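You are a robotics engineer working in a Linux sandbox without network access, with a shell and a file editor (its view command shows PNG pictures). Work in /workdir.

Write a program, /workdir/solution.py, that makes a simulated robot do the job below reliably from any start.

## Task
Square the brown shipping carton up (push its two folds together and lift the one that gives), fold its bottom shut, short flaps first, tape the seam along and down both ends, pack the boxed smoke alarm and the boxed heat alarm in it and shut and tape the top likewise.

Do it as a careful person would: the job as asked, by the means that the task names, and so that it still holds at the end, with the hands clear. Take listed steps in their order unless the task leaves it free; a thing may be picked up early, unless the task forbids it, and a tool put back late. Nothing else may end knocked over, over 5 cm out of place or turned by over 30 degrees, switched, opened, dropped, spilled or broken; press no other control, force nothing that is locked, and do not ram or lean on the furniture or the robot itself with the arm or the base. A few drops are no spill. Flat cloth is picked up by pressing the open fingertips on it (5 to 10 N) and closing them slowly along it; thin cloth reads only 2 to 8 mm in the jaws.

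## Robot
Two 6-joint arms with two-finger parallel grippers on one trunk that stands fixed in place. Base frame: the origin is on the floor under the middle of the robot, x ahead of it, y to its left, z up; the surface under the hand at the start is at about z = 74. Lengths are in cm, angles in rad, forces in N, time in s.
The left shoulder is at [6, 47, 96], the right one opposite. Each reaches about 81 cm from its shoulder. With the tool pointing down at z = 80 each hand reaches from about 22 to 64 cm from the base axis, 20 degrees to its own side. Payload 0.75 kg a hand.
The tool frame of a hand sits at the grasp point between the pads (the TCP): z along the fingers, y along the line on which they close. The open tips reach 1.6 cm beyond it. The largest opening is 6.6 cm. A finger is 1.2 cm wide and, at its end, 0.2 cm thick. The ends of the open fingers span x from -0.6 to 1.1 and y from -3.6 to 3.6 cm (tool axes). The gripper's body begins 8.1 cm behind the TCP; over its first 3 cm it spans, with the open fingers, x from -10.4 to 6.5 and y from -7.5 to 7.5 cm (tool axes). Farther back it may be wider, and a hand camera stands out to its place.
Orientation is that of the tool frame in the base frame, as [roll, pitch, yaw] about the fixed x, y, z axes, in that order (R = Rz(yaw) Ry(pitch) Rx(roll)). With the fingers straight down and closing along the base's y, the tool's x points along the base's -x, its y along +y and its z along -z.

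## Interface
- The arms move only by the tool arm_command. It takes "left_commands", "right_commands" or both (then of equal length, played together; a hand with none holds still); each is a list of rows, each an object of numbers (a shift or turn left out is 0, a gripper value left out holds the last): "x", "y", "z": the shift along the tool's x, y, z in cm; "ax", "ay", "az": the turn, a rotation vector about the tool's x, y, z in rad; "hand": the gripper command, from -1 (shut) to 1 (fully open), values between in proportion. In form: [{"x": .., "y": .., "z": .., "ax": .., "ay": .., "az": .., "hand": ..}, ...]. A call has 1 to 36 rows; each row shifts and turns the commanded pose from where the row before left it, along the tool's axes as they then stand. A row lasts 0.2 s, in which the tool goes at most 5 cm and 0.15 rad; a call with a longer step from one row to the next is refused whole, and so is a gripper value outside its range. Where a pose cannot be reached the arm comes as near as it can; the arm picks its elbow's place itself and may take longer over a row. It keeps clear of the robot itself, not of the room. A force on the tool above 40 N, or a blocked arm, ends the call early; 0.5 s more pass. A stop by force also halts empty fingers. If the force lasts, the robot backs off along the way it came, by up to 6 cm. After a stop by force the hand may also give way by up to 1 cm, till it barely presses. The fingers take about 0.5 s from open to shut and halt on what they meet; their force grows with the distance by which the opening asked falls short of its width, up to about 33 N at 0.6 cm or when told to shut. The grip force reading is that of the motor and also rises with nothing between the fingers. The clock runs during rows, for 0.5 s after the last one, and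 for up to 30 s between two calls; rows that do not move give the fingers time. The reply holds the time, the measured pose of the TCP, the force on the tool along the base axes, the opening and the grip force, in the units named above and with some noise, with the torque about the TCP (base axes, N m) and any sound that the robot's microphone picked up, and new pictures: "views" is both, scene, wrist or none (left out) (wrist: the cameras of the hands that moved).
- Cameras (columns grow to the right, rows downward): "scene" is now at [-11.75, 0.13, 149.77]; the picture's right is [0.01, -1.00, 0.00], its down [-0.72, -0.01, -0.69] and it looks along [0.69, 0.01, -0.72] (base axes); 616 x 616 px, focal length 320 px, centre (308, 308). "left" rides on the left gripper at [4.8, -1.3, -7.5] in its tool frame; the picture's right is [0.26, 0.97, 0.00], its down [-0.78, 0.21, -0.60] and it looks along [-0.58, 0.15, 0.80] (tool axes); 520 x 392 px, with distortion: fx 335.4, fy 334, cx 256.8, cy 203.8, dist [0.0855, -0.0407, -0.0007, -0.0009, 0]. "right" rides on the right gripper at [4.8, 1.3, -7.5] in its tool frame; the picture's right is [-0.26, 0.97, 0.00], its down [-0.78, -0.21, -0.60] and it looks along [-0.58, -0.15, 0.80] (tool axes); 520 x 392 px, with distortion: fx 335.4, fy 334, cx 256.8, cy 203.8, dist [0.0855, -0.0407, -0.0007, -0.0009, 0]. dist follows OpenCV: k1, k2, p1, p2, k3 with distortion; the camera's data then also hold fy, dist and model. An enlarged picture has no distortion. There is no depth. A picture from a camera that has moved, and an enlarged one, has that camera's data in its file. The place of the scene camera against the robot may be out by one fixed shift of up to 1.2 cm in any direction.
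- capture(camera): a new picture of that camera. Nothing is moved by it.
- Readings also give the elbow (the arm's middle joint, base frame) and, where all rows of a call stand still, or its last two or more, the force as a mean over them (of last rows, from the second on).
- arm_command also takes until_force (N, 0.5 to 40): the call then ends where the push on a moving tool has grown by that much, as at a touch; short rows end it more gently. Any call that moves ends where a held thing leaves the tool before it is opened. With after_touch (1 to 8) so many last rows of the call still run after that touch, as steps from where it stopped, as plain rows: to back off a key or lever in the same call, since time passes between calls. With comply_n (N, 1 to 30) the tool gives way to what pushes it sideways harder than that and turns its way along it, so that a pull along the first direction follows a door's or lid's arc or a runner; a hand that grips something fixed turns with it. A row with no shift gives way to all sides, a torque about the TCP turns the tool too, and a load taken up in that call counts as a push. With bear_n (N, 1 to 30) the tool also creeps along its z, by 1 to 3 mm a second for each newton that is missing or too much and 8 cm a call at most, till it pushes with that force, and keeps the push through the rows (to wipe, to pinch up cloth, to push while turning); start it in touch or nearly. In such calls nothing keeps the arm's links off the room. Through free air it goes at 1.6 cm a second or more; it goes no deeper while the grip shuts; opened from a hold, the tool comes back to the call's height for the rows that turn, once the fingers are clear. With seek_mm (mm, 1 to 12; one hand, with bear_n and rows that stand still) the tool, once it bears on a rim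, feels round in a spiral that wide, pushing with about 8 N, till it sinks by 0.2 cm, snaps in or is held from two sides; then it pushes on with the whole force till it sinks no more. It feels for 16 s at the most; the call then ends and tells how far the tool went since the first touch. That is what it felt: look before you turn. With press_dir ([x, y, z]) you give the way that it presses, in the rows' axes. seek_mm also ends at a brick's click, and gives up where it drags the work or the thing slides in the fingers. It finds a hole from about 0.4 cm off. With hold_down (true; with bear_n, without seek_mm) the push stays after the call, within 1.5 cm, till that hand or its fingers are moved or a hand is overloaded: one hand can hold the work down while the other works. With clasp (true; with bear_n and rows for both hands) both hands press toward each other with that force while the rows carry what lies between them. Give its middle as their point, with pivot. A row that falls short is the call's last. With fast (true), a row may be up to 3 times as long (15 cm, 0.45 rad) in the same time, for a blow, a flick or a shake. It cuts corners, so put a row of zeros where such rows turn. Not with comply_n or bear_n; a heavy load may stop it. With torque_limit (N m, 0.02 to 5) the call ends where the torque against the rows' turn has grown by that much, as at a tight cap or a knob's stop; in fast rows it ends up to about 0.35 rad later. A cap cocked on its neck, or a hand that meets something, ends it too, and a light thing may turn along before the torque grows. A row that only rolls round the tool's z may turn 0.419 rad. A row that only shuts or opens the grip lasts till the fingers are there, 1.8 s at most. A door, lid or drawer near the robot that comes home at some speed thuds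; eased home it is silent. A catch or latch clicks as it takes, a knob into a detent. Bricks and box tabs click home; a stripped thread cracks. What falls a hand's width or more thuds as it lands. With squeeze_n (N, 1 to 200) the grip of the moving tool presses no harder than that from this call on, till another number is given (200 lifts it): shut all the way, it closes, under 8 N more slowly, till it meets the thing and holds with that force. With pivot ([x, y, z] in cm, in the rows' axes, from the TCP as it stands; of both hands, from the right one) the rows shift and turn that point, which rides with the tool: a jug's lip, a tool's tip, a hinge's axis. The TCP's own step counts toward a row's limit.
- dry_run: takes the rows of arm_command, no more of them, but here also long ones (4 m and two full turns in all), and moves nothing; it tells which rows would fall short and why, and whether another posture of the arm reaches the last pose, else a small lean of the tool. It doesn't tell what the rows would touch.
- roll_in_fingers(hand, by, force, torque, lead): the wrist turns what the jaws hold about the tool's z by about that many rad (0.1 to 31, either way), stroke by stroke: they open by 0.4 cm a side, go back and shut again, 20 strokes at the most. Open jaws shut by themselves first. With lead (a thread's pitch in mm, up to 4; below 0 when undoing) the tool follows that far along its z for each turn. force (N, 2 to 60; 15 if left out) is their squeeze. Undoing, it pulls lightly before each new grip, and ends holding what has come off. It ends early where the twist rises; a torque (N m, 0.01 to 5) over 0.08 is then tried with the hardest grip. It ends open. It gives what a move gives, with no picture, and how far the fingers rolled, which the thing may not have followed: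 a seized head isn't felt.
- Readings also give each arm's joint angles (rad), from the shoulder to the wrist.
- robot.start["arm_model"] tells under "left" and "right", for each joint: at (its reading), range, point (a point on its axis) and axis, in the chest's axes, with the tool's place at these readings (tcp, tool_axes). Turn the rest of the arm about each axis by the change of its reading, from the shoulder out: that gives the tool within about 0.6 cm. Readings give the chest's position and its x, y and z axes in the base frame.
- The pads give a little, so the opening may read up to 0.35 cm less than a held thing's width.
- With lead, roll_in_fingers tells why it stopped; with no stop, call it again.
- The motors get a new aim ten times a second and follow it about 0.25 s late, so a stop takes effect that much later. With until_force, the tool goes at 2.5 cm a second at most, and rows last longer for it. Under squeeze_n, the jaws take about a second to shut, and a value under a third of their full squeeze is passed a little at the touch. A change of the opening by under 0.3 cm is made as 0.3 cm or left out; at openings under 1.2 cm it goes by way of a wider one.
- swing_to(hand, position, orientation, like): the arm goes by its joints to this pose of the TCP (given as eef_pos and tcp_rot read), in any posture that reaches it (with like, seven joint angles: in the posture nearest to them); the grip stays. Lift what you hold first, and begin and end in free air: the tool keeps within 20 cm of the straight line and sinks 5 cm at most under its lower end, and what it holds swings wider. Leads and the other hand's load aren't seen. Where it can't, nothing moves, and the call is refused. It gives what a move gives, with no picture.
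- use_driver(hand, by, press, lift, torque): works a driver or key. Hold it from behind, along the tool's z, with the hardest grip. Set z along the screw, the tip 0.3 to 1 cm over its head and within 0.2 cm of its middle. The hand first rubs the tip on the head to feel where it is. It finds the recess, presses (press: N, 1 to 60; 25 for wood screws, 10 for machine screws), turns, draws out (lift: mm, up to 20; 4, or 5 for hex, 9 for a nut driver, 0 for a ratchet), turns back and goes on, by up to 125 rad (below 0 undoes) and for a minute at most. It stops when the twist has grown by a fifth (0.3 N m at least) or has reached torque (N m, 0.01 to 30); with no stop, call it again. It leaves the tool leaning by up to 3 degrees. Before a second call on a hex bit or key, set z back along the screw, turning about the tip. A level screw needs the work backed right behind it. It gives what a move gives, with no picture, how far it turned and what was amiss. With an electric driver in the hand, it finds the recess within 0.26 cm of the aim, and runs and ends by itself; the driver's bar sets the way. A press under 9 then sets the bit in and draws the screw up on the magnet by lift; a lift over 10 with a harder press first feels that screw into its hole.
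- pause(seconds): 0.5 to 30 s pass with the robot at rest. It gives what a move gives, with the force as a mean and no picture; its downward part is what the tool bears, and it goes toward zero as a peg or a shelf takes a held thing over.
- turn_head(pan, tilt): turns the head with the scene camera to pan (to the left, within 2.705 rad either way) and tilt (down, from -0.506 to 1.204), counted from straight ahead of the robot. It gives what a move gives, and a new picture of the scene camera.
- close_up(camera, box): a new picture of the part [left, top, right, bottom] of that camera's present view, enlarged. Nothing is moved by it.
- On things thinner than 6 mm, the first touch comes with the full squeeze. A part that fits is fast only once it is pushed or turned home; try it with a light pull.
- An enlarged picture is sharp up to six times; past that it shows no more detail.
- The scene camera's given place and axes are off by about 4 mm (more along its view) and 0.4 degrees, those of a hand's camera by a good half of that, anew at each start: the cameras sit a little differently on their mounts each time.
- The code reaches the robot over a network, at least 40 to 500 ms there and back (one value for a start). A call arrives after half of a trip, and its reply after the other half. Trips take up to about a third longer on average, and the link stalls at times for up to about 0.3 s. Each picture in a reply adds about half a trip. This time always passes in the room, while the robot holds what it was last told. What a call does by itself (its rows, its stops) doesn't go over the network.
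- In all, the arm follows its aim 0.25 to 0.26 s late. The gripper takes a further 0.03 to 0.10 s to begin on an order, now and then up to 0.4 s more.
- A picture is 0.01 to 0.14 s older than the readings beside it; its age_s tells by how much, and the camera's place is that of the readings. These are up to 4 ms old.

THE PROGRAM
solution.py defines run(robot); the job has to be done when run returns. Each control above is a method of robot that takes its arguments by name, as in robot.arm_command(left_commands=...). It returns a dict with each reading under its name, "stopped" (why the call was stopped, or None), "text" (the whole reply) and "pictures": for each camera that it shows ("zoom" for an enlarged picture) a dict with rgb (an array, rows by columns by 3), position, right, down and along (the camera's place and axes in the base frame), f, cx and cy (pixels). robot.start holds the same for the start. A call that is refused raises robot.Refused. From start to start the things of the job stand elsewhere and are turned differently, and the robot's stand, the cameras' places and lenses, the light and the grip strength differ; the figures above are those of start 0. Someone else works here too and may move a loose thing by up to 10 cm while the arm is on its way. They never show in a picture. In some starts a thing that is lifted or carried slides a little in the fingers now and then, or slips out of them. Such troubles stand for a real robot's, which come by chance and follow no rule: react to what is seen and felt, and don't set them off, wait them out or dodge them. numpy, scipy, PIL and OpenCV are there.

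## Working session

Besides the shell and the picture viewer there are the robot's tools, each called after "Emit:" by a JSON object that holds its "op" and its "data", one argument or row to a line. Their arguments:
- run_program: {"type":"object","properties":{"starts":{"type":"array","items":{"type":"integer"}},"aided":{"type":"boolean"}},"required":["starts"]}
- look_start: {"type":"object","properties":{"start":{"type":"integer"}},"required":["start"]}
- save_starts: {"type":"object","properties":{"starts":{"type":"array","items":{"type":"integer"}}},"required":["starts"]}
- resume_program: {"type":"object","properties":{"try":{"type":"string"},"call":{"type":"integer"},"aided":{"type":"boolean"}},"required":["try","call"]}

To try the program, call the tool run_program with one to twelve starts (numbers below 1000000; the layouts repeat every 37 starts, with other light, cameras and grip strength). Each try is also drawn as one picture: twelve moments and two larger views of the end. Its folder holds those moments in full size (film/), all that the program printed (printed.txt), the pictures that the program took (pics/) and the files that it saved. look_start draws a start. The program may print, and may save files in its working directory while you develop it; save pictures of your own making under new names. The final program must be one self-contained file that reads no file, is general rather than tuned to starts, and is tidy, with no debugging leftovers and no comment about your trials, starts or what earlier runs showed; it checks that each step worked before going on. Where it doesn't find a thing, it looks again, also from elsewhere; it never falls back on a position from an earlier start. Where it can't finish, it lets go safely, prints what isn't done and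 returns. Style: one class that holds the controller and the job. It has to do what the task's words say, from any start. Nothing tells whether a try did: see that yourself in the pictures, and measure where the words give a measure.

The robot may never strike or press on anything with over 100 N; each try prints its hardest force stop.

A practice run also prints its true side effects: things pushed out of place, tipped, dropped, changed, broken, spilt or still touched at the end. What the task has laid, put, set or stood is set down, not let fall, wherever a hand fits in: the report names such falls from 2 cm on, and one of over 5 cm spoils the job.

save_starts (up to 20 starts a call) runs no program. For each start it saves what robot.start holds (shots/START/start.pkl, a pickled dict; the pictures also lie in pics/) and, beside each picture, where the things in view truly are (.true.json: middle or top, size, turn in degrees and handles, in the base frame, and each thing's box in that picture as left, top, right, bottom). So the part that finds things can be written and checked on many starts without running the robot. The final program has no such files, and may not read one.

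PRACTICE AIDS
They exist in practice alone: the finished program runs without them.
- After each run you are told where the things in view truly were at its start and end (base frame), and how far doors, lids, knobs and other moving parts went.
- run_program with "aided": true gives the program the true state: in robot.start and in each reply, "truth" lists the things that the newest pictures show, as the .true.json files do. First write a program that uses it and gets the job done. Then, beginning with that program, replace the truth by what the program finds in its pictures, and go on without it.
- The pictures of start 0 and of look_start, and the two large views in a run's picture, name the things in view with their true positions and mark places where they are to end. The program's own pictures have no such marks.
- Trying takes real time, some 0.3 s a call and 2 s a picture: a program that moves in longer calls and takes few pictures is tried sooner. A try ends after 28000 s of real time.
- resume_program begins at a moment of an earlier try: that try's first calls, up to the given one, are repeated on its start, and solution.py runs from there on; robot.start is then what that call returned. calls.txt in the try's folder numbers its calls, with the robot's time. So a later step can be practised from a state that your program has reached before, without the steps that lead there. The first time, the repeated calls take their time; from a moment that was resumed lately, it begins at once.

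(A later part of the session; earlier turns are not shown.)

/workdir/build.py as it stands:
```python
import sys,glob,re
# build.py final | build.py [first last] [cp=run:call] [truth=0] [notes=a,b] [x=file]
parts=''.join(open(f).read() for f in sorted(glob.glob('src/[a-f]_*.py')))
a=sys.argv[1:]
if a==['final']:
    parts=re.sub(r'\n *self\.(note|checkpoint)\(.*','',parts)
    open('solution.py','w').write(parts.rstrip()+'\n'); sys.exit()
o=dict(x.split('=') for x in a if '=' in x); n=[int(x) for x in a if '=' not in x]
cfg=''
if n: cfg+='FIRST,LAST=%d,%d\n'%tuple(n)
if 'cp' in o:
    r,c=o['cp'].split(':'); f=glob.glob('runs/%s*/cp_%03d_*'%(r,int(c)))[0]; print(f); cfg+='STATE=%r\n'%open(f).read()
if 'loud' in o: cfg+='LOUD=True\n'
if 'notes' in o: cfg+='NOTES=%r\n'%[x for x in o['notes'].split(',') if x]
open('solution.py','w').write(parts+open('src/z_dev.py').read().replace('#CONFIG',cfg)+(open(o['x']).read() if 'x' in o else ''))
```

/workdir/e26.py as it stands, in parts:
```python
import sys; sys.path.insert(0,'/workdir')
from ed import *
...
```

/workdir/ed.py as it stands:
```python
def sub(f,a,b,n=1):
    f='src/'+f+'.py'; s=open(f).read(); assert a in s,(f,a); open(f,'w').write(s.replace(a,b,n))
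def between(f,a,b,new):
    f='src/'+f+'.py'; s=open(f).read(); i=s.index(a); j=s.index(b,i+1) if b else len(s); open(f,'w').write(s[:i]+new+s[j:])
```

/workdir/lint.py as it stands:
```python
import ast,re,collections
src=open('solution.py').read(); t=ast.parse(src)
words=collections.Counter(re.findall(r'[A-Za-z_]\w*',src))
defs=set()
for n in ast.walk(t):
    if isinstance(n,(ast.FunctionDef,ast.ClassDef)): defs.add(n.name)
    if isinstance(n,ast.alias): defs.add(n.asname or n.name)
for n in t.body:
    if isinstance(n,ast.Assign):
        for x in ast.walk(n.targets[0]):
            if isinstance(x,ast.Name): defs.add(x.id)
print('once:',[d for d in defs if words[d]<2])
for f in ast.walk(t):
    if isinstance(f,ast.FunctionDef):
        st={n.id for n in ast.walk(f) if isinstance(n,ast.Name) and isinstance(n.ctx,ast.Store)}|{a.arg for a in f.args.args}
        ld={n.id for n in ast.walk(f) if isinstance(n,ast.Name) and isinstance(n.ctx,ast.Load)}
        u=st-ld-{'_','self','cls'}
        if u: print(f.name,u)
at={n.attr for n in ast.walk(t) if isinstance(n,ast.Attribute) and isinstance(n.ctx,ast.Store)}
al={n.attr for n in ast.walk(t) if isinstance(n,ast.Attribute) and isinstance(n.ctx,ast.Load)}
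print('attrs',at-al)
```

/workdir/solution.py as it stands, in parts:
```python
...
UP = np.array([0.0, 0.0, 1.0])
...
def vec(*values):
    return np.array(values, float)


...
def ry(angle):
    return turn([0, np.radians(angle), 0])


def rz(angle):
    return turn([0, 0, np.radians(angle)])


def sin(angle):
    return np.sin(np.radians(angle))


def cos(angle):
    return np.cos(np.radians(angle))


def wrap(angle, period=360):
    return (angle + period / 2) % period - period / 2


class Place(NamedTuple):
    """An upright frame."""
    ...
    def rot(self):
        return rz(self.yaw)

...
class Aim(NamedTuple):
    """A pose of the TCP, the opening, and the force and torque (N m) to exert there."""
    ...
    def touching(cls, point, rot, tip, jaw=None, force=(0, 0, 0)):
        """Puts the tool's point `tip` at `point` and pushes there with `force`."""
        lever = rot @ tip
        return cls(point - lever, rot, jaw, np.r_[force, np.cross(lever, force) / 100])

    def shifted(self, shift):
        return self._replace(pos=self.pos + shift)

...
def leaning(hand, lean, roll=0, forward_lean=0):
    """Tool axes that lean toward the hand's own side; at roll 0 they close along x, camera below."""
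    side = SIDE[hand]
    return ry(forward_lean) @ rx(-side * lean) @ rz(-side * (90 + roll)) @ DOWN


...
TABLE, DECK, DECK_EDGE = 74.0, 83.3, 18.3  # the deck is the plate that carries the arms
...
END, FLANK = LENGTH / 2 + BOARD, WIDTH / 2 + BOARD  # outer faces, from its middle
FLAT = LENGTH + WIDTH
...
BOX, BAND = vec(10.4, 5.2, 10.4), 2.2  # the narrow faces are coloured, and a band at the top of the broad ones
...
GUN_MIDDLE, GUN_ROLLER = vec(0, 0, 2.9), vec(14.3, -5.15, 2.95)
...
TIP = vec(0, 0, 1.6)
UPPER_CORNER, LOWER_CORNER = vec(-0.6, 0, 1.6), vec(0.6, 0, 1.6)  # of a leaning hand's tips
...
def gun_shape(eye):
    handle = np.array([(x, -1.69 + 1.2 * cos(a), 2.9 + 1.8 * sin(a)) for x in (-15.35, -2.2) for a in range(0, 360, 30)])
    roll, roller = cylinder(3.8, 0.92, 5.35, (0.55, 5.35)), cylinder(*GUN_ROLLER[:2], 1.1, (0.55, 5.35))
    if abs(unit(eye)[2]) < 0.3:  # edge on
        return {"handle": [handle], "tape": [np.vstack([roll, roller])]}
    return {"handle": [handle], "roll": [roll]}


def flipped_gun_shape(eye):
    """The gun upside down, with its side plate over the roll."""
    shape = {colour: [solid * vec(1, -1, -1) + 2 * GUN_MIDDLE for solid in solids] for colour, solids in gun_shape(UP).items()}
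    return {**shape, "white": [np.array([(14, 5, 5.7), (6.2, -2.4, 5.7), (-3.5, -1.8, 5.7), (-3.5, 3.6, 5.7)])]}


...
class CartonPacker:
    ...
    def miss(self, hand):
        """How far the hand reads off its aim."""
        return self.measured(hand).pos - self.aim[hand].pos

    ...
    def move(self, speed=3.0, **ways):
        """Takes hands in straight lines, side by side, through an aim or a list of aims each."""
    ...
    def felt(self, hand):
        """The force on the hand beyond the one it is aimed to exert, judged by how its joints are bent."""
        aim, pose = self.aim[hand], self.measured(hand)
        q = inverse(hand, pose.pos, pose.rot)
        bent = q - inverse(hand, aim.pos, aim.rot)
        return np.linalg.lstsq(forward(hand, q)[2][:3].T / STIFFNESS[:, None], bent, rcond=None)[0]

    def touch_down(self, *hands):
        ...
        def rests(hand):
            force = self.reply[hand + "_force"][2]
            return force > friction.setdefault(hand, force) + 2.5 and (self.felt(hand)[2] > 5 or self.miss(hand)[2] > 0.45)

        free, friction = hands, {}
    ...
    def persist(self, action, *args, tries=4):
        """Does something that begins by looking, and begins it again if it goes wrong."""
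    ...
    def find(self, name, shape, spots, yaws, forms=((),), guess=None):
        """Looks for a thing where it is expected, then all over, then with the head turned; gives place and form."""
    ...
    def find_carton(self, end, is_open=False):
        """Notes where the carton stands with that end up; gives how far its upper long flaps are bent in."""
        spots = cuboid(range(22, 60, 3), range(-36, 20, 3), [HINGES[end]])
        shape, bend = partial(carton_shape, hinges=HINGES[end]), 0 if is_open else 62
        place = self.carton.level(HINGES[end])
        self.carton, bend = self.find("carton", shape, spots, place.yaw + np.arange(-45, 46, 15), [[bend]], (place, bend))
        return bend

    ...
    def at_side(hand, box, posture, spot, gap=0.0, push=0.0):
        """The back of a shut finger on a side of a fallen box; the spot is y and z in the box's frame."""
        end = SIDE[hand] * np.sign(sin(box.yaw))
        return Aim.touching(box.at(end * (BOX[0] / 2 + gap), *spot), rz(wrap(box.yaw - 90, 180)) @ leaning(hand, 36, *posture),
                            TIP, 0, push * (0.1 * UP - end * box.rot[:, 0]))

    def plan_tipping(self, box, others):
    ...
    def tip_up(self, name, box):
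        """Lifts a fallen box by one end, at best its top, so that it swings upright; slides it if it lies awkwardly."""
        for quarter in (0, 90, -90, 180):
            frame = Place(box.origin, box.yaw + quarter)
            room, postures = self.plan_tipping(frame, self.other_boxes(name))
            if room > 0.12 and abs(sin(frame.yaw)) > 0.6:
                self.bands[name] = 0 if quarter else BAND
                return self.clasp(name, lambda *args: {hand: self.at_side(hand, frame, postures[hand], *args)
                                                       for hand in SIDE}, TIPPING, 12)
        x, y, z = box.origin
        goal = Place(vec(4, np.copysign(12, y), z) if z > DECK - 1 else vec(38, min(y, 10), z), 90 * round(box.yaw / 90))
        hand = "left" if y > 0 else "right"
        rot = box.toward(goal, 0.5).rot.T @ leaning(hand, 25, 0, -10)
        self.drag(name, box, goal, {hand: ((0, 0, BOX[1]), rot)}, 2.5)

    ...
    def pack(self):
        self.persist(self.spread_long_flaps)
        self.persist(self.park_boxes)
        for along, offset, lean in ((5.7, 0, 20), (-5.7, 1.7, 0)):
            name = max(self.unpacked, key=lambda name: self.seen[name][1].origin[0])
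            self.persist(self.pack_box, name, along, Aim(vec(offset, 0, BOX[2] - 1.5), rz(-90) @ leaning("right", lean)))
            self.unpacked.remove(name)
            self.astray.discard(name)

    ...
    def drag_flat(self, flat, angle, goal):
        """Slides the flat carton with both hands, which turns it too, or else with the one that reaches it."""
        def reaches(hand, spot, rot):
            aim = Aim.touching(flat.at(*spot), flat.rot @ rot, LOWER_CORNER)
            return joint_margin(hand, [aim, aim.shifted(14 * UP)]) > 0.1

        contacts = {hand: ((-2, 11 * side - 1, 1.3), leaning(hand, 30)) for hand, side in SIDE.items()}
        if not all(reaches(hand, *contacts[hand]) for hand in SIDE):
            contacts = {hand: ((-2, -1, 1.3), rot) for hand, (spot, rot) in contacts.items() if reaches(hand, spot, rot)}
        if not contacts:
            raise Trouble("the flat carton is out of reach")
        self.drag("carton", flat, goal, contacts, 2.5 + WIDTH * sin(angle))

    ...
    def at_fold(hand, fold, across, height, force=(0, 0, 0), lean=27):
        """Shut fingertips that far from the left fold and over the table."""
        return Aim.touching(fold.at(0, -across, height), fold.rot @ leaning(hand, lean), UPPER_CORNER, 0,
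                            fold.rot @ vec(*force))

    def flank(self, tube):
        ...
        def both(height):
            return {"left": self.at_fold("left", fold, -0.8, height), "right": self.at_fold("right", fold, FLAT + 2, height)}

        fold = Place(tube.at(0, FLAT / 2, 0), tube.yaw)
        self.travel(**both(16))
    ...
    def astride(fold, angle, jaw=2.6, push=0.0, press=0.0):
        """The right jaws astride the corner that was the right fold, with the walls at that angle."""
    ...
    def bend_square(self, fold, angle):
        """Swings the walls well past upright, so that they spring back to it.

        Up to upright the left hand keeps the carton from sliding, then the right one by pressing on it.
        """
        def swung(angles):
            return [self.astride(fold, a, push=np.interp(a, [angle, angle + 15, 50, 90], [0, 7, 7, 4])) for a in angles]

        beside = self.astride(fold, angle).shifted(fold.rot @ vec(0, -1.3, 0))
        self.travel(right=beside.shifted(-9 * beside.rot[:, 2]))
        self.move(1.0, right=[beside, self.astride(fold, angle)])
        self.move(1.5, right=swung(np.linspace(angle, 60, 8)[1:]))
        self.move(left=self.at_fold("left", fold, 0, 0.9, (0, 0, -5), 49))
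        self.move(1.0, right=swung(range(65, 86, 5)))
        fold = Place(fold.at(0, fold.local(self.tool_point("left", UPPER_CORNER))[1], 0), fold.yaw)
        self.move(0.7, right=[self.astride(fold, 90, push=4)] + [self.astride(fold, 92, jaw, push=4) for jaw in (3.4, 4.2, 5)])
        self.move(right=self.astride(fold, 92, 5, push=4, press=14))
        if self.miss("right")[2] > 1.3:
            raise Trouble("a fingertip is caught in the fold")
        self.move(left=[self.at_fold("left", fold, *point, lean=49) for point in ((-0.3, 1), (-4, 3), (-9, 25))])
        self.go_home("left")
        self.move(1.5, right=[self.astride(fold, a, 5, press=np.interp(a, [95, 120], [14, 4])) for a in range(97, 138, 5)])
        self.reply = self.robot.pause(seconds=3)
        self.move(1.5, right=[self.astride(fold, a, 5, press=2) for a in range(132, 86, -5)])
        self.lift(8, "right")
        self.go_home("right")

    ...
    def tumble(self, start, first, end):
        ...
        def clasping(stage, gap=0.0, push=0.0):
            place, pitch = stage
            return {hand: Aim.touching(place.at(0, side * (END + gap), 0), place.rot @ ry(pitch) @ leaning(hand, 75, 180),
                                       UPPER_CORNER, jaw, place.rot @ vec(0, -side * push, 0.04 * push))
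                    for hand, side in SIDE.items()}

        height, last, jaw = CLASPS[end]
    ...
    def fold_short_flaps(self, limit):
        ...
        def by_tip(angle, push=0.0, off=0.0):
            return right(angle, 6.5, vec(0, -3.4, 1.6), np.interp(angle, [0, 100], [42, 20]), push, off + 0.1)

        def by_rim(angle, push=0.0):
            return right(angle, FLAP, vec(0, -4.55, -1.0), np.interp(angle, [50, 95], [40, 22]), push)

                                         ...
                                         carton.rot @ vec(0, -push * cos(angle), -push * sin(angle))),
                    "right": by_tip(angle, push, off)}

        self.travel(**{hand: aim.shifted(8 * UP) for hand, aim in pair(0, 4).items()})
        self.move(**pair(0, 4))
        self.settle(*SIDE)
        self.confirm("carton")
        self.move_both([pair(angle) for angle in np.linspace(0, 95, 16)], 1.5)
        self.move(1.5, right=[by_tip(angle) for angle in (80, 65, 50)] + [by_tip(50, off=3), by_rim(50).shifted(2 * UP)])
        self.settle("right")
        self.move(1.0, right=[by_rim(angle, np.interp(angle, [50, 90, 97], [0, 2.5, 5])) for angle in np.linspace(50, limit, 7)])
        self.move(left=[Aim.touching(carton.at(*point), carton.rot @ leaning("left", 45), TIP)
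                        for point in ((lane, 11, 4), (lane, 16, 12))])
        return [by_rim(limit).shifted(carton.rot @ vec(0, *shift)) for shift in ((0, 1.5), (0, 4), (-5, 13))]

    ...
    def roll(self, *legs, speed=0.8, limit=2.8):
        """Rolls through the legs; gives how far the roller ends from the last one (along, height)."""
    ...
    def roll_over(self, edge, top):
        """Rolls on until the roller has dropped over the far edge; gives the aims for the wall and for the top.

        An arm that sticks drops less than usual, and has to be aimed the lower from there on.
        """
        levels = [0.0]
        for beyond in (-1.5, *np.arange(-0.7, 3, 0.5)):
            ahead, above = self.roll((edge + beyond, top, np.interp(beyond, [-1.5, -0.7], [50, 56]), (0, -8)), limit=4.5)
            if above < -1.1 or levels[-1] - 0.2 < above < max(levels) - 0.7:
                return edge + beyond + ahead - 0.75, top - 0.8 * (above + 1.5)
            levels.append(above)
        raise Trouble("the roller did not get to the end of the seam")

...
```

```bash
cd /workdir; cat > e27.py <<'E'
import sys; sys.path.insert(0,'/workdir')
from ed import *
sub('b_vision','''    handle = np.array([(x, -1.69 + 1.2 * cos(a), 2.9 + 1.8 * sin(a)) for x in (-15.35, -2.2) for a in range(0, 360, 30)])
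''','''    handle = np.array([(x, -1.69 + 1.2 * cos(a), 2.9 + 1.8 * sin(a))
                       for x in (-15.35, -2.2) for a in range(0, 360, 30)])
''')
sub('b_vision','''    shape = {colour: [solid * vec(1, -1, -1) + 2 * GUN_MIDDLE for solid in solids] for colour, solids in gun_shape(UP).items()}
''','''    shape = {colour: [solid * vec(1, -1, -1) + 2 * GUN_MIDDLE for solid in solids]
             for colour, solids in gun_shape(UP).items()}
''')
sub('c_motion','''            return force > friction.setdefault(hand, force) + 2.5 and (self.felt(hand)[2] > 5 or self.miss(hand)[2] > 0.45)
''','''            lags = self.felt(hand)[2] > 5 or self.miss(hand)[2] > 0.45
            return force > friction.setdefault(hand, force) + 2.5 and lags
''')
sub('d_see','''        self.carton, bend = self.find("carton", shape, spots, place.yaw + np.arange(-45, 46, 15), [[bend]], (place, bend))
''','''        yaws = place.yaw + np.arange(-45, 46, 15)
        self.carton, bend = self.find("carton", shape, spots, yaws, [[bend]], (place, bend))
''')
sub('e_job','''        return Aim.touching(box.at(end * (BOX[0] / 2 + gap), *spot), rz(wrap(box.yaw - 90, 180)) @ leaning(hand, 36, *posture),
                            TIP, 0, push * (0.1 * UP - end * box.rot[:, 0]))
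''','''        rot = rz(wrap(box.yaw - 90, 180)) @ leaning(hand, 36, *posture)
        return Aim.touching(box.at(end * (BOX[0] / 2 + gap), *spot), rot, TIP, 0,
                            push * (0.1 * UP - end * box.rot[:, 0]))
''')
sub('e_job','''        x, y, z = box.origin
        goal = Place(vec(4, np.copysign(12, y), z) if z > DECK - 1 else vec(38, min(y, 10), z), 90 * round(box.yaw / 90))
''','''        _, y, z = box.origin
        spot = vec(4, np.copysign(12, y), z) if z > DECK - 1 else vec(38, min(y, 10), z)
        goal = Place(spot, 90 * round(box.yaw / 90))
''')
sub('e_job','''            self.persist(self.pack_box, name, along, Aim(vec(offset, 0, BOX[2] - 1.5), rz(-90) @ leaning("right", lean)))
''','''            grasp = Aim(vec(offset, 0, BOX[2] - 1.5), rz(-90) @ leaning("right", lean))
            self.persist(self.pack_box, name, along, grasp)
''')
sub('e_job','''            contacts = {hand: ((-2, -1, 1.3), rot) for hand, (spot, rot) in contacts.items() if reaches(hand, spot, rot)}
''','''            contacts = {hand: ((-2, -1, 1.3), rot) for hand, (spot, rot) in contacts.items()
                        if reaches(hand, spot, rot)}
''')
sub('e_job','''            return {"left": self.at_fold("left", fold, -0.8, height), "right": self.at_fold("right", fold, FLAT + 2, height)}
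''','''            return {"left": self.at_fold("left", fold, -0.8, height),
                    "right": self.at_fold("right", fold, FLAT + 2, height)}
''')
sub('e_job','''        self.move(0.7, right=[self.astride(fold, 90, push=4)] + [self.astride(fold, 92, jaw, push=4) for jaw in (3.4, 4.2, 5)])
''','''        widening = [self.astride(fold, 92, jaw, push=4) for jaw in (3.4, 4.2, 5)]
        self.move(0.7, right=[self.astride(fold, 90, push=4)] + widening)
''')
sub('e_job','''        self.move(1.5, right=[self.astride(fold, a, 5, press=np.interp(a, [95, 120], [14, 4])) for a in range(97, 138, 5)])
''','''        self.move(1.5, right=[self.astride(fold, a, 5, press=np.interp(a, [95, 120], [14, 4]))
                              for a in range(97, 138, 5)])
''')
sub('e_job','''            return {hand: Aim.touching(place.at(0, side * (END + gap), 0), place.rot @ ry(pitch) @ leaning(hand, 75, 180),
                                       UPPER_CORNER, jaw, place.rot @ vec(0, -side * push, 0.04 * push))
''','''            return {hand: Aim.touching(place.at(0, side * (END + gap), 0),
                                       place.rot @ ry(pitch) @ leaning(hand, 75, 180), UPPER_CORNER, jaw,
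                                       place.rot @ vec(0, -side * push, 0.04 * push))
''')
sub('e_job','''        self.move(1.5, right=[by_tip(angle) for angle in (80, 65, 50)] + [by_tip(50, off=3), by_rim(50).shifted(2 * UP)])
''','''        self.move(1.5, right=[by_tip(80), by_tip(65), by_tip(50), by_tip(50, off=3), by_rim(50).shifted(2 * UP)])
''')
sub('e_job','''        self.move(1.0, right=[by_rim(angle, np.interp(angle, [50, 90, 97], [0, 2.5, 5])) for angle in np.linspace(50, limit, 7)])
''','''        self.move(1.0, right=[by_rim(angle, np.interp(angle, [50, 90, 97], [0, 2.5, 5]))
                              for angle in np.linspace(50, limit, 7)])
''')
sub('e_job','''            ahead, above = self.roll((edge + beyond, top, np.interp(beyond, [-1.5, -0.7], [50, 56]), (0, -8)), limit=4.5)
''','''            tilt = np.interp(beyond, [-1.5, -0.7], [50, 56])
            ahead, above = self.roll((edge + beyond, top, tilt, (0, -8)), limit=4.5)
''')
E
python3 e27.py; python3 build.py final; awk 'length>120 {print FILENAME": "FNR": "length": "$0}' solution.py; python3 lint.py; python3 build.py notes=x; python3 -c "import ast;ast.parse(open('solution.py').read())"
```

```text
once: []
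flipped_gun_shape {'eye'}
tube_shape {'eye'}
carton_shape {'eye'}
attrs set()
```

Emit:
{"op": "run_program", "data": {
  "starts": [90,43,102,103,104,105,106,107,108,109,110,111],
  "aided": true
}}

```text
start 90: the program ran to its end; ended at 886 s after 467 calls; force stops 0; side effects: none; picture: runs/139_start90/film.png
truly, at the start (base frame, cm): brown shipping carton middle [31.1, -21.2, 74.2], turned -83.0 degrees; boxed smoke alarm middle [31.4, 2.4, 79.2], turned -2.0 degrees; brown shipping carton inside top [25.5, -22.0, 82.8], turned -83.0 degrees; boxed heat alarm middle [49.2, 7.4, 79.2], turned -175.0 degrees; brown shipping carton left wall middle [30.7, -17.7, 74.9], turned to 2.0 degrees (shut 90.0, open 0.0); brown shipping carton left top flap middle [40.8, -16.4, 74.9], turned to 0.0 degrees (shut 90.0, open 0.0); brown shipping carton left bottom flap middle [20.5, -19.1, 74.9], turned to 0.0 degrees (shut 90.0, open 0.0); brown shipping carton back wall middle [33.3, -38.1, 75.2], turned to 178.0 degrees (shut 90.0, open 0.0); brown shipping carton front top flap middle [41.7, -19.8, 74.2], turned to 0.0 degrees (shut 90.0, open 0.0); brown shipping carton back top flap middle [43.9, -36.7, 75.2], turned to 0.0 degrees (shut 90.0, open 0.0); brown shipping carton back bottom flap middle [22.8, -39.4, 75.2], turned to 0.0 degrees (shut 90.0, open 0.0)
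truly, at the end (base frame, cm): brown shipping carton middle [43.3, -7.8, 80.5], turned -42.0 degrees; boxed smoke alarm middle [41.5, -18.0, 79.9], turned -44.0 degrees; brown shipping carton inside top [37.5, -14.2, 74.8], turned -42.0 degrees; boxed heat alarm middle [33.3, -10.3, 79.9], turned -45.0 degrees; brown shipping carton back top flap middle [34.6, -17.5, 86.8], turned to 90.2 degrees (shut 90.0, open 0.0); brown shipping carton right top flap middle [43.4, -19.5, 86.4], turned to 90.0 degrees (shut 90.0, open 0.0); brown shipping carton back wall middle [31.7, -20.7, 80.5], turned to 90.3 degrees (shut 90.0, open 0.0); brown shipping carton right wall middle [46.6, -22.4, 80.5], turned to 89.7 degrees (shut 90.0, open 0.0); brown shipping carton front top flap middle [40.4, -11.0, 86.8], turned to 90.3 degrees (shut 90.0, open 0.0); brown shipping carton left top flap middle [31.7, -9.0, 86.4], turned to 90.0 degrees (shut 90.0, open 0.0); red tape gun middle [38.0, -63.8, 76.9], turned 4.0 degrees
truly, parts that move: brown shipping carton left wall turns from 90 (shut) to 0 (open) degrees: 2 at the start, 2 to 135 on the way, 89.7 at the end; brown shipping carton left top flap turns from 90 (shut) to 0 (open) degrees: 0 at the start, 0 to 97.9 on the way, 90 at the end; brown shipping carton left bottom flap turns from 90 (shut) to 0 (open) degrees: 0 at the start, 0 to 102.8 on the way, 89.7 at the end; brown shipping carton back wall turns from 90 (shut) to 0 (open) degrees: 178 at the start, 45 to 178 on the way, 90.3 at the end; brown shipping carton front top flap turns from 90 (shut) to 0 (open) degrees: 0 at the start, -9.6 to 90.3 on the way, 90.3 at the end; brown shipping carton back top flap turns from 90 (shut) to 0 (open) degrees: 0 at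 the start, -6.9 to 90.3 on the way, 90.2 at the end; brown shipping carton back bottom flap turns from 90 (shut) to 0 (open) degrees: 0 at the start, -4.8 to 90.3 on the way, 90 at the end; brown shipping carton front bottom flap turns from 90 (shut) to 0 (open) degrees: 0 at the start, -2.5 to 90.3 on the way, 90 at the end
467 end  | (37.5 -14.2 80.5|48) wall - B - - - 90 T 90 90 90 90

start 43: the program ran to its end; ended at 921 s after 460 calls; force stops 0; side effects: none; picture: runs/139_start43/film.png
truly, at the start (base frame, cm): brown shipping carton middle [36.6, -9.8, 74.2], turned -82.0 degrees; boxed smoke alarm middle [34.6, 13.0, 79.2], turned -4.0 degrees; brown shipping carton inside top [30.9, -10.6, 82.8], turned -82.0 degrees; boxed heat alarm middle [49.8, 16.8, 79.2], turned -153.0 degrees; brown shipping carton left wall middle [36.1, -6.4, 74.9], turned to 2.0 degrees (shut 90.0, open 0.0); brown shipping carton left bottom flap middle [25.9, -7.8, 74.9], turned to 0.0 degrees (shut 90.0, open 0.0); brown shipping carton front bottom flap middle [26.0, -11.3, 74.2], turned to 0.0 degrees (shut 90.0, open 0.0); brown shipping carton left top flap middle [46.2, -4.9, 74.9], turned to 0.0 degrees (shut 90.0, open 0.0); brown shipping carton back bottom flap middle [28.4, -28.2, 75.2], turned to 0.0 degrees (shut 90.0, open 0.0); brown shipping carton front top flap middle [47.1, -8.3, 74.2], turned to 0.0 degrees (shut 90.0, open 0.0); brown shipping carton back wall middle [39.0, -26.7, 75.2], turned to 178.0 degrees (shut 90.0, open 0.0); brown shipping carton back top flap middle [49.5, -25.1, 75.2], turned to 0.0 degrees (shut 90.0, open 0.0)
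truly, at the end (base frame, cm): brown shipping carton middle [43.0, -7.8, 80.5], turned -40.0 degrees; boxed smoke alarm middle [41.5, -17.9, 79.9], turned 141.0 degrees; boxed heat alarm middle [32.2, -10.2, 79.9], turned -40.0 degrees; brown shipping carton back top flap middle [34.5, -17.8, 86.8], turned to 89.9 degrees (shut 90.0, open 0.0); brown shipping carton right top flap middle [43.3, -19.5, 86.4], turned to 89.7 degrees (shut 90.0, open 0.0); brown shipping carton back wall middle [31.7, -21.0, 80.5], turned to 90.1 degrees (shut 90.0, open 0.0); brown shipping carton front top flap middle [40.2, -11.1, 86.8], turned to 90.0 degrees (shut 90.0, open 0.0); brown shipping carton right wall middle [46.6, -22.3, 80.5], turned to 89.9 degrees (shut 90.0, open 0.0); brown shipping carton left top flap middle [31.3, -9.3, 86.4], turned to 89.7 degrees (shut 90.0, open 0.0); red tape gun middle [43.1, -54.0, 76.9], turned 5.0 degrees
truly, parts that move: brown shipping carton left wall turns from 90 (shut) to 0 (open) degrees: 2 at the start, 2 to 135 on the way, 89.9 at the end; brown shipping carton left bottom flap turns from 90 (shut) to 0 (open) degrees: 0 at the start, 0 to 92.7 on the way, 89.7 at the end; brown shipping carton front bottom flap turns from 90 (shut) to 0 (open) degrees: 0 at the start, -7 to 90 on the way, 90 at the end; brown shipping carton left top flap turns from 90 (shut) to 0 (open) degrees: 0 at the start, 0 to 95.2 on the way, 89.7 at the end; brown shipping carton back bottom flap turns from 90 (shut) to 0 (open) degrees: 0 at the start, -2.7 to 90.1 on the way, 90 at the end; brown shipping carton front top flap turns from 90 (shut) to 0 (open) degrees: 0 at the start, -8.2 to 90 on the way, 90 at the end; brown shipping carton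 back wall turns from 90 (shut) to 0 (open) degrees: 178 at the start, 45 to 178 on the way, 90.1 at the end; brown shipping carton back top flap turns from 90 (shut) to 0 (open) degrees: 0 at the start, -9.2 to 90.3 on the way, 89.9 at the end
460 end  | (37.4 -14.4 80.5|49) wall - B - - - 90 T 90 90 90 90

start 102: the program ran to its end; ended at 956 s after 496 calls; force stops 0; side effects: none; picture: runs/139_start102/film.png
truly, at the start (base frame, cm): brown shipping carton middle [38.1, -9.1, 74.2], turned -94.0 degrees; boxed smoke alarm middle [32.9, 25.1, 79.2], turned -140.0 degrees; brown shipping carton inside top [32.4, -8.7, 82.8], turned -94.0 degrees; boxed heat alarm middle [43.8, 10.5, 79.2], turned -11.0 degrees; brown shipping carton left bottom flap middle [28.1, -4.9, 74.9], turned to 0.0 degrees (shut 90.0, open 0.0); brown shipping carton front bottom flap middle [27.5, -8.4, 74.2], turned to 0.0 degrees (shut 90.0, open 0.0); brown shipping carton left wall middle [38.3, -5.6, 74.9], turned to 2.0 degrees (shut 90.0, open 0.0); brown shipping carton back bottom flap middle [26.4, -25.3, 75.2], turned to 0.0 degrees (shut 90.0, open 0.0); brown shipping carton back wall middle [37.0, -26.1, 75.2], turned to 178.0 degrees (shut 90.0, open 0.0); brown shipping carton left top flap middle [48.6, -6.3, 74.9], turned to 0.0 degrees (shut 90.0, open 0.0); brown shipping carton front top flap middle [48.7, -9.8, 74.2], turned to 0.0 degrees (shut 90.0, open 0.0); brown shipping carton back top flap middle [47.6, -26.8, 75.2], turned to 0.0 degrees (shut 90.0, open 0.0)
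truly, at the end (base frame, cm): brown shipping carton middle [43.7, -8.1, 80.5], turned -42.0 degrees; brown shipping carton back top flap middle [34.9, -17.8, 86.8], turned to 90.0 degrees (shut 90.0, open 0.0); brown shipping carton right top flap middle [43.7, -19.8, 86.4], turned to 89.8 degrees (shut 90.0, open 0.0); brown shipping carton back wall middle [32.0, -21.0, 80.5], turned to 90.2 degrees (shut 90.0, open 0.0); red tape gun middle [43.2, -48.9, 76.9], turned 4.0 degrees; brown shipping carton front top flap middle [40.8, -11.3, 86.8], turned to 90.1 degrees (shut 90.0, open 0.0); brown shipping carton right wall middle [46.9, -22.7, 80.5], turned to 89.8 degrees (shut 90.0, open 0.0); brown shipping carton left top flap middle [32.0, -9.3, 86.4], turned to 89.8 degrees (shut 90.0, open 0.0)
truly, parts that move: brown shipping carton left bottom flap turns from 90 (shut) to 0 (open) degrees: 0 at the start, 0 to 101.1 on the way, 89.7 at the end; brown shipping carton front bottom flap turns from 90 (shut) to 0 (open) degrees: 0 at the start, -3.5 to 90.3 on the way, 90 at the end; brown shipping carton left wall turns from 90 (shut) to 0 (open) degrees: 2 at the start, 2 to 135 on the way, 89.8 at the end; brown shipping carton back bottom flap turns from 90 (shut) to 0 (open) degrees: 0 at the start, -4.4 to 90.3 on the way, 90 at the end; brown shipping carton back wall turns from 90 (shut) to 0 (open) degrees: 178 at the start, 45 to 178 on the way, 90.2 at the end; brown shipping carton left top flap turns from 90 (shut) to 0 (open) degrees: 0 at the start, 0 to 97.9 on the way, 89.8 at the end; brown shipping carton front top flap turns from 90 (shut) to 0 (open) degrees: 0 at the start, -8.7 to 90.1 on the way, 90.1 at the end; brown shipping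 carton back top flap turns from 90 (shut) to 0 (open) degrees: 0 at the start, -7.3 to 90.3 on the way, 90 at the end
109 retry square_up the carton did not open  |  [36.3  0.2 74.9] [ 38.1 -20.2  75.2] wall 2 B 0 - 0 0 T 0 - 0 0
496 end  | (37.9 -14.6 80.5|48) wall - B - - - 90 T 90 90 90 90

start 103: the program ran to its end; ended at 933 s after 491 calls; force stops 0; side effects: none; picture: runs/139_start103/film.png
truly, at the start (base frame, cm): boxed smoke alarm middle [38.9, -0.7, 79.2], turned -50.0 degrees; brown shipping carton inside top [42.6, -24.1, 82.8], turned -99.0 degrees; boxed heat alarm middle [51.5, -4.9, 79.2], turned 87.0 degrees; brown shipping carton back wall middle [45.4, -41.8, 75.2], turned to 178.0 degrees (shut 90.0, open 0.0); brown shipping carton back bottom flap middle [34.9, -40.0, 75.2], turned to 0.0 degrees (shut 90.0, open 0.0); brown shipping carton back top flap middle [55.9, -43.5, 75.2], turned to 0.0 degrees (shut 90.0, open 0.0); brown shipping carton front bottom flap middle [37.7, -23.3, 74.2], turned to 0.0 degrees (shut 90.0, open 0.0); brown shipping carton left wall middle [48.8, -21.5, 74.9], turned to 2.0 degrees (shut 90.0, open 0.0); red tape gun middle [47.4, -63.8, 76.9], turned 5.0 degrees; brown shipping carton left bottom flap middle [38.7, -19.9, 74.9], turned to 0.0 degrees (shut 90.0, open 0.0); brown shipping carton front top flap middle [58.7, -26.8, 74.2], turned to 0.0 degrees (shut 90.0, open 0.0); brown shipping carton left top flap middle [58.9, -23.2, 74.9], turned to 0.0 degrees (shut 90.0, open 0.0); carton leaflet middle [78.5, -39.4, 87.3], turned -90.0 degrees
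truly, at the end (base frame, cm): brown shipping carton middle [42.3, -7.8, 80.5], turned -41.0 degrees; brown shipping carton back top flap middle [33.8, -17.8, 86.8], turned to 90.2 degrees (shut 90.0, open 0.0); brown shipping carton right top flap middle [42.5, -19.7, 86.4], turned to 90.0 degrees (shut 90.0, open 0.0); brown shipping carton back wall middle [31.0, -21.1, 80.5], turned to 90.7 degrees (shut 90.0, open 0.0); brown shipping carton right wall middle [45.8, -22.5, 80.5], turned to 89.3 degrees (shut 90.0, open 0.0); brown shipping carton front top flap middle [39.4, -11.1, 86.8], turned to 90.3 degrees (shut 90.0, open 0.0); brown shipping carton left top flap middle [30.7, -9.3, 86.4], turned to 90.0 degrees (shut 90.0, open 0.0)
truly, parts that move: brown shipping carton back wall turns from 90 (shut) to 0 (open) degrees: 178 at the start, 45 to 178 on the way, 90.7 at the end; brown shipping carton back bottom flap turns from 90 (shut) to 0 (open) degrees: 0 at the start, -3.6 to 90.3 on the way, 90 at the end; brown shipping carton back top flap turns from 90 (shut) to 0 (open) degrees: 0 at the start, -8.3 to 90.3 on the way, 90.2 at the end; brown shipping carton front bottom flap turns from 90 (shut) to 0 (open) degrees: 0 at the start, -3.2 to 90.3 on the way, 90 at the end; brown shipping carton left wall turns from 90 (shut) to 0 (open) degrees: 2 at the start, 2 to 135 on the way, 89.3 at the end; brown shipping carton left bottom flap turns from 90 (shut) to 0 (open) degrees: 0 at the start, 0 to 101 on the way, 89.7 at the end; brown shipping carton front top flap turns from 90 (shut) to 0 (open) degrees: 0 at the start, -8.4 to 90.3 on the way, 90.3 at the end; brown shipping carton left top flap turns from 90 (shut) to 0 (open) degrees: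 0 at the start, 0 to 97.8 on the way, 90 at the end
491 end  | (36.6 -14.5 80.5|49) wall - B - - - - T 90 90 90 90

start 104: the program ran to its end; ended at 826 s after 463 calls; force stops 0; side effects: none; picture: runs/139_start104/film.png
truly, at the start (base frame, cm): brown shipping carton middle [37.5, -16.9, 74.2], turned -100.0 degrees; boxed smoke alarm middle [32.8, 5.4, 79.2], turned 35.0 degrees; brown shipping carton inside top [31.9, -15.9, 82.8], turned -100.0 degrees; boxed heat alarm middle [43.5, 8.8, 79.2], turned 91.0 degrees; brown shipping carton left bottom flap middle [28.0, -11.7, 74.9], turned to 0.0 degrees (shut 90.0, open 0.0); brown shipping carton left wall middle [38.1, -13.5, 74.9], turned to 2.0 degrees (shut 90.0, open 0.0); brown shipping carton back wall middle [34.6, -33.7, 75.2], turned to 178.0 degrees (shut 90.0, open 0.0); brown shipping carton front bottom flap middle [27.0, -15.1, 74.2], turned to 0.0 degrees (shut 90.0, open 0.0); brown shipping carton back top flap middle [45.0, -35.5, 75.2], turned to 0.0 degrees (shut 90.0, open 0.0); brown shipping carton left top flap middle [48.2, -15.2, 74.9], turned to 0.0 degrees (shut 90.0, open 0.0); brown shipping carton front top flap middle [48.0, -18.8, 74.2], turned to 0.0 degrees (shut 90.0, open 0.0); brown shipping carton back bottom flap middle [24.1, -31.8, 75.2], turned to 0.0 degrees (shut 90.0, open 0.0); carton leaflet middle [67.8, -17.9, 87.3], turned -94.0 degrees
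truly, at the end (base frame, cm): brown shipping carton middle [43.5, -7.9, 80.5], turned -41.0 degrees; boxed smoke alarm middle [42.0, -18.1, 79.9], turned -47.0 degrees; brown shipping carton inside top [37.8, -14.4, 74.8], turned -41.0 degrees; boxed heat alarm middle [33.7, -10.7, 79.9], turned -44.0 degrees; brown shipping carton back top flap middle [34.9, -17.7, 86.8], turned to 89.9 degrees (shut 90.0, open 0.0); brown shipping carton right top flap middle [43.7, -19.6, 86.4], turned to 89.7 degrees (shut 90.0, open 0.0); brown shipping carton back wall middle [32.0, -20.9, 80.5], turned to 90.0 degrees (shut 90.0, open 0.0); brown shipping carton front top flap middle [40.7, -11.2, 86.8], turned to 89.6 degrees (shut 90.0, open 0.0); brown shipping carton right wall middle [46.9, -22.5, 80.5], turned to 90.0 degrees (shut 90.0, open 0.0); brown shipping carton left top flap middle [31.9, -9.2, 86.4], turned to 89.7 degrees (shut 90.0, open 0.0); red tape gun middle [43.2, -58.8, 76.9], turned 2.0 degrees
truly, parts that move: brown shipping carton left bottom flap turns from 90 (shut) to 0 (open) degrees: 0 at the start, 0 to 100.1 on the way, 89.7 at the end; brown shipping carton left wall turns from 90 (shut) to 0 (open) degrees: 2 at the start, 2 to 135 on the way, 90 at the end; brown shipping carton back wall turns from 90 (shut) to 0 (open) degrees: 178 at the start, 45 to 178 on the way, 90 at the end; brown shipping carton front bottom flap turns from 90 (shut) to 0 (open) degrees: 0 at the start, -4.8 to 90.3 on the way, 90 at the end; brown shipping carton back top flap turns from 90 (shut) to 0 (open) degrees: 0 at the start, -8.9 to 90.3 on the way, 89.9 at the end; brown shipping carton left top flap turns from 90 (shut) to 0 (open) degrees: 0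 at the start, 0 to 97.9 on the way, 89.7 at the end; brown shipping carton front top flap turns from 90 (shut) to 0 (open) degrees: 0 at the start, -10.1 to 90.2 on the way, 89.6 at the end; brown shipping carton back bottom flap turns from 90 (shut) to 0 (open) degrees: 0 at the start, -5.5 to 90.3 on the way, 90 at the end
463 end  | (37.8 -14.4 80.5|49) wall - B - - - - T 90 90 90 90

start 105: the program ran to its end; ended at 1610 s after 717 calls; force stops 0; side effects: none; picture: runs/139_start105/film.png
truly, at the start (base frame, cm): brown shipping carton middle [39.0, -5.5, 74.2], turned -90.0 degrees; boxed smoke alarm middle [32.1, 23.0, 79.2], turned -50.0 degrees; brown shipping carton inside top [33.3, -5.5, 82.8], turned -90.0 degrees; boxed heat alarm middle [49.2, 20.3, 79.2], turned 155.0 degrees; brown shipping carton back wall middle [39.0, -22.5, 75.2], turned to 178.0 degrees (shut 90.0, open 0.0); brown shipping carton back bottom flap middle [28.4, -22.5, 75.2], turned to 0.0 degrees (shut 90.0, open 0.0); brown shipping carton front bottom flap middle [28.4, -5.5, 74.2], turned to 0.0 degrees (shut 90.0, open 0.0); brown shipping carton left wall middle [39.0, -2.0, 74.9], turned to 2.0 degrees (shut 90.0, open 0.0); brown shipping carton left bottom flap middle [28.8, -2.0, 74.9], turned to 0.0 degrees (shut 90.0, open 0.0); brown shipping carton back top flap middle [49.6, -22.5, 75.2], turned to 0.0 degrees (shut 90.0, open 0.0); brown shipping carton front top flap middle [49.6, -5.5, 74.2], turned to 0.0 degrees (shut 90.0, open 0.0); brown shipping carton left top flap middle [49.2, -2.0, 74.9], turned to 0.0 degrees (shut 90.0, open 0.0)
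truly, at the end (base frame, cm): brown shipping carton middle [44.5, -6.8, 80.5], turned -38.0 degrees; boxed smoke alarm middle [43.1, -16.7, 79.9], turned -34.0 degrees; boxed heat alarm middle [34.2, -9.7, 79.9], turned 145.0 degrees; brown shipping carton back top flap middle [36.6, -17.1, 86.8], turned to 89.8 degrees (shut 90.0, open 0.0); brown shipping carton right top flap middle [45.4, -18.5, 86.4], turned to 89.7 degrees (shut 90.0, open 0.0); brown shipping carton back wall middle [33.9, -20.6, 80.5], turned to 90.4 degrees (shut 90.0, open 0.0); red tape gun middle [42.9, -48.2, 76.9], turned 8.0 degrees; brown shipping carton left top flap middle [33.0, -8.8, 86.4], turned to 89.7 degrees (shut 90.0, open 0.0); brown shipping carton front top flap middle [41.9, -10.2, 86.8], turned to 90.0 degrees (shut 90.0, open 0.0); brown shipping carton right wall middle [48.8, -21.2, 80.5], turned to 89.6 degrees (shut 90.0, open 0.0)
truly, parts that move: brown shipping carton back wall turns from 90 (shut) to 0 (open) degrees: 178 at the start, 46.5 to 178 on the way, 90.4 at the end; brown shipping carton back bottom flap turns from 90 (shut) to 0 (open) degrees: 0 at the start, -2 to 90.2 on the way, 90 at the end; brown shipping carton front bottom flap turns from 90 (shut) to 0 (open) degrees: 0 at the start, -4.7 to 90.3 on the way, 89.9 at the end; brown shipping carton left wall turns from 90 (shut) to 0 (open) degrees: 2 at the start, 2 to 133.5 on the way, 89.6 at the end; brown shipping carton left bottom flap turns from 90 (shut) to 0 (open) degrees: 0 at the start, 0 to 98.4 on the way, 89.7 at the end; brown shipping carton back top flap turns from 90 (shut) to 0 (open) degrees: 0 at the start, -7.9 to 90 on the way, 89.8 at the end; brown shipping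 carton front top flap turns from 90 (shut) to 0 (open) degrees: 0 at the start, -5.6 to 90 on the way, 90 at the end; brown shipping carton left top flap turns from 90 (shut) to 0 (open) degrees: 0 at the start, 0 to 97.1 on the way, 89.7 at the end
229 retry tape the roller left its track  | (38.2 -14.1 88.9|50) wall 90 B 90 - 90 90 T 0 - 1 1 gun x 0.6 tilt 87
294 retry tape the roller left its track  | (38.7 -14.1 88.9|52) wall 90 B 90 - 90 90 T 0 - 0 1 gun x 0.2 tilt 86
355 retry tape the roller left its track  | (38.7 -14.2 88.9|52) wall 90 B 90 - 90 90 T 0 - 0 1 gun x 0.8 tilt 87
419 retry tape the roller left its track  | (38.7 -14.2 88.9|52) wall 90 B 90 - 90 90 T 0 - 1 0 gun x 0.4 tilt 86
717 end  | (39.2 -13.7 80.5|52) wall - B - - - - T 90 90 90 90

start 106: the program ran to its end; ended at 897 s after 482 calls; force stops 0; side effects: none; picture: runs/139_start106/film.png
truly, at the start (base frame, cm): boxed smoke alarm middle [32.1, 10.6, 79.2], turned -107.0 degrees; brown shipping carton inside top [33.0, -14.2, 82.8], turned -93.0 degrees; boxed heat alarm middle [51.2, 16.9, 79.2], turned 48.0 degrees; brown shipping carton left bottom flap middle [28.6, -10.5, 74.9], turned to 0.0 degrees (shut 90.0, open 0.0); brown shipping carton front bottom flap middle [28.0, -13.9, 74.2], turned to 0.0 degrees (shut 90.0, open 0.0); brown shipping carton left wall middle [38.8, -11.0, 74.9], turned to 2.0 degrees (shut 90.0, open 0.0); brown shipping carton back bottom flap middle [27.2, -30.9, 75.2], turned to 0.0 degrees (shut 90.0, open 0.0); brown shipping carton back wall middle [37.8, -31.4, 75.2], turned to 178.0 degrees (shut 90.0, open 0.0); brown shipping carton left top flap middle [49.1, -11.5, 74.9], turned to 0.0 degrees (shut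 90.0, open 0.0); brown shipping carton front top flap middle [49.3, -15.0, 74.2], turned to 0.0 degrees (shut 90.0, open 0.0); brown shipping carton back top flap middle [48.4, -32.0, 75.2], turned to 0.0 degrees (shut 90.0, open 0.0)
truly, at the end (base frame, cm): brown shipping carton middle [43.7, -7.5, 80.5], turned -41.0 degrees; brown shipping carton back top flap middle [35.2, -17.4, 86.8], turned to 90.2 degrees (shut 90.0, open 0.0); brown shipping carton right top flap middle [43.9, -19.2, 86.4], turned to 90.0 degrees (shut 90.0, open 0.0); brown shipping carton back wall middle [32.3, -20.6, 80.5], turned to 90.2 degrees (shut 90.0, open 0.0); brown shipping carton right wall middle [47.2, -22.0, 80.5], turned to 89.8 degrees (shut 90.0, open 0.0); brown shipping carton front top flap middle [40.8, -10.7, 86.8], turned to 90.3 degrees (shut 90.0, open 0.0); brown shipping carton left top flap middle [32.1, -8.9, 86.4], turned to 90.0 degrees (shut 90.0, open 0.0); red tape gun middle [42.9, -53.9, 76.9], turned 2.0 degrees
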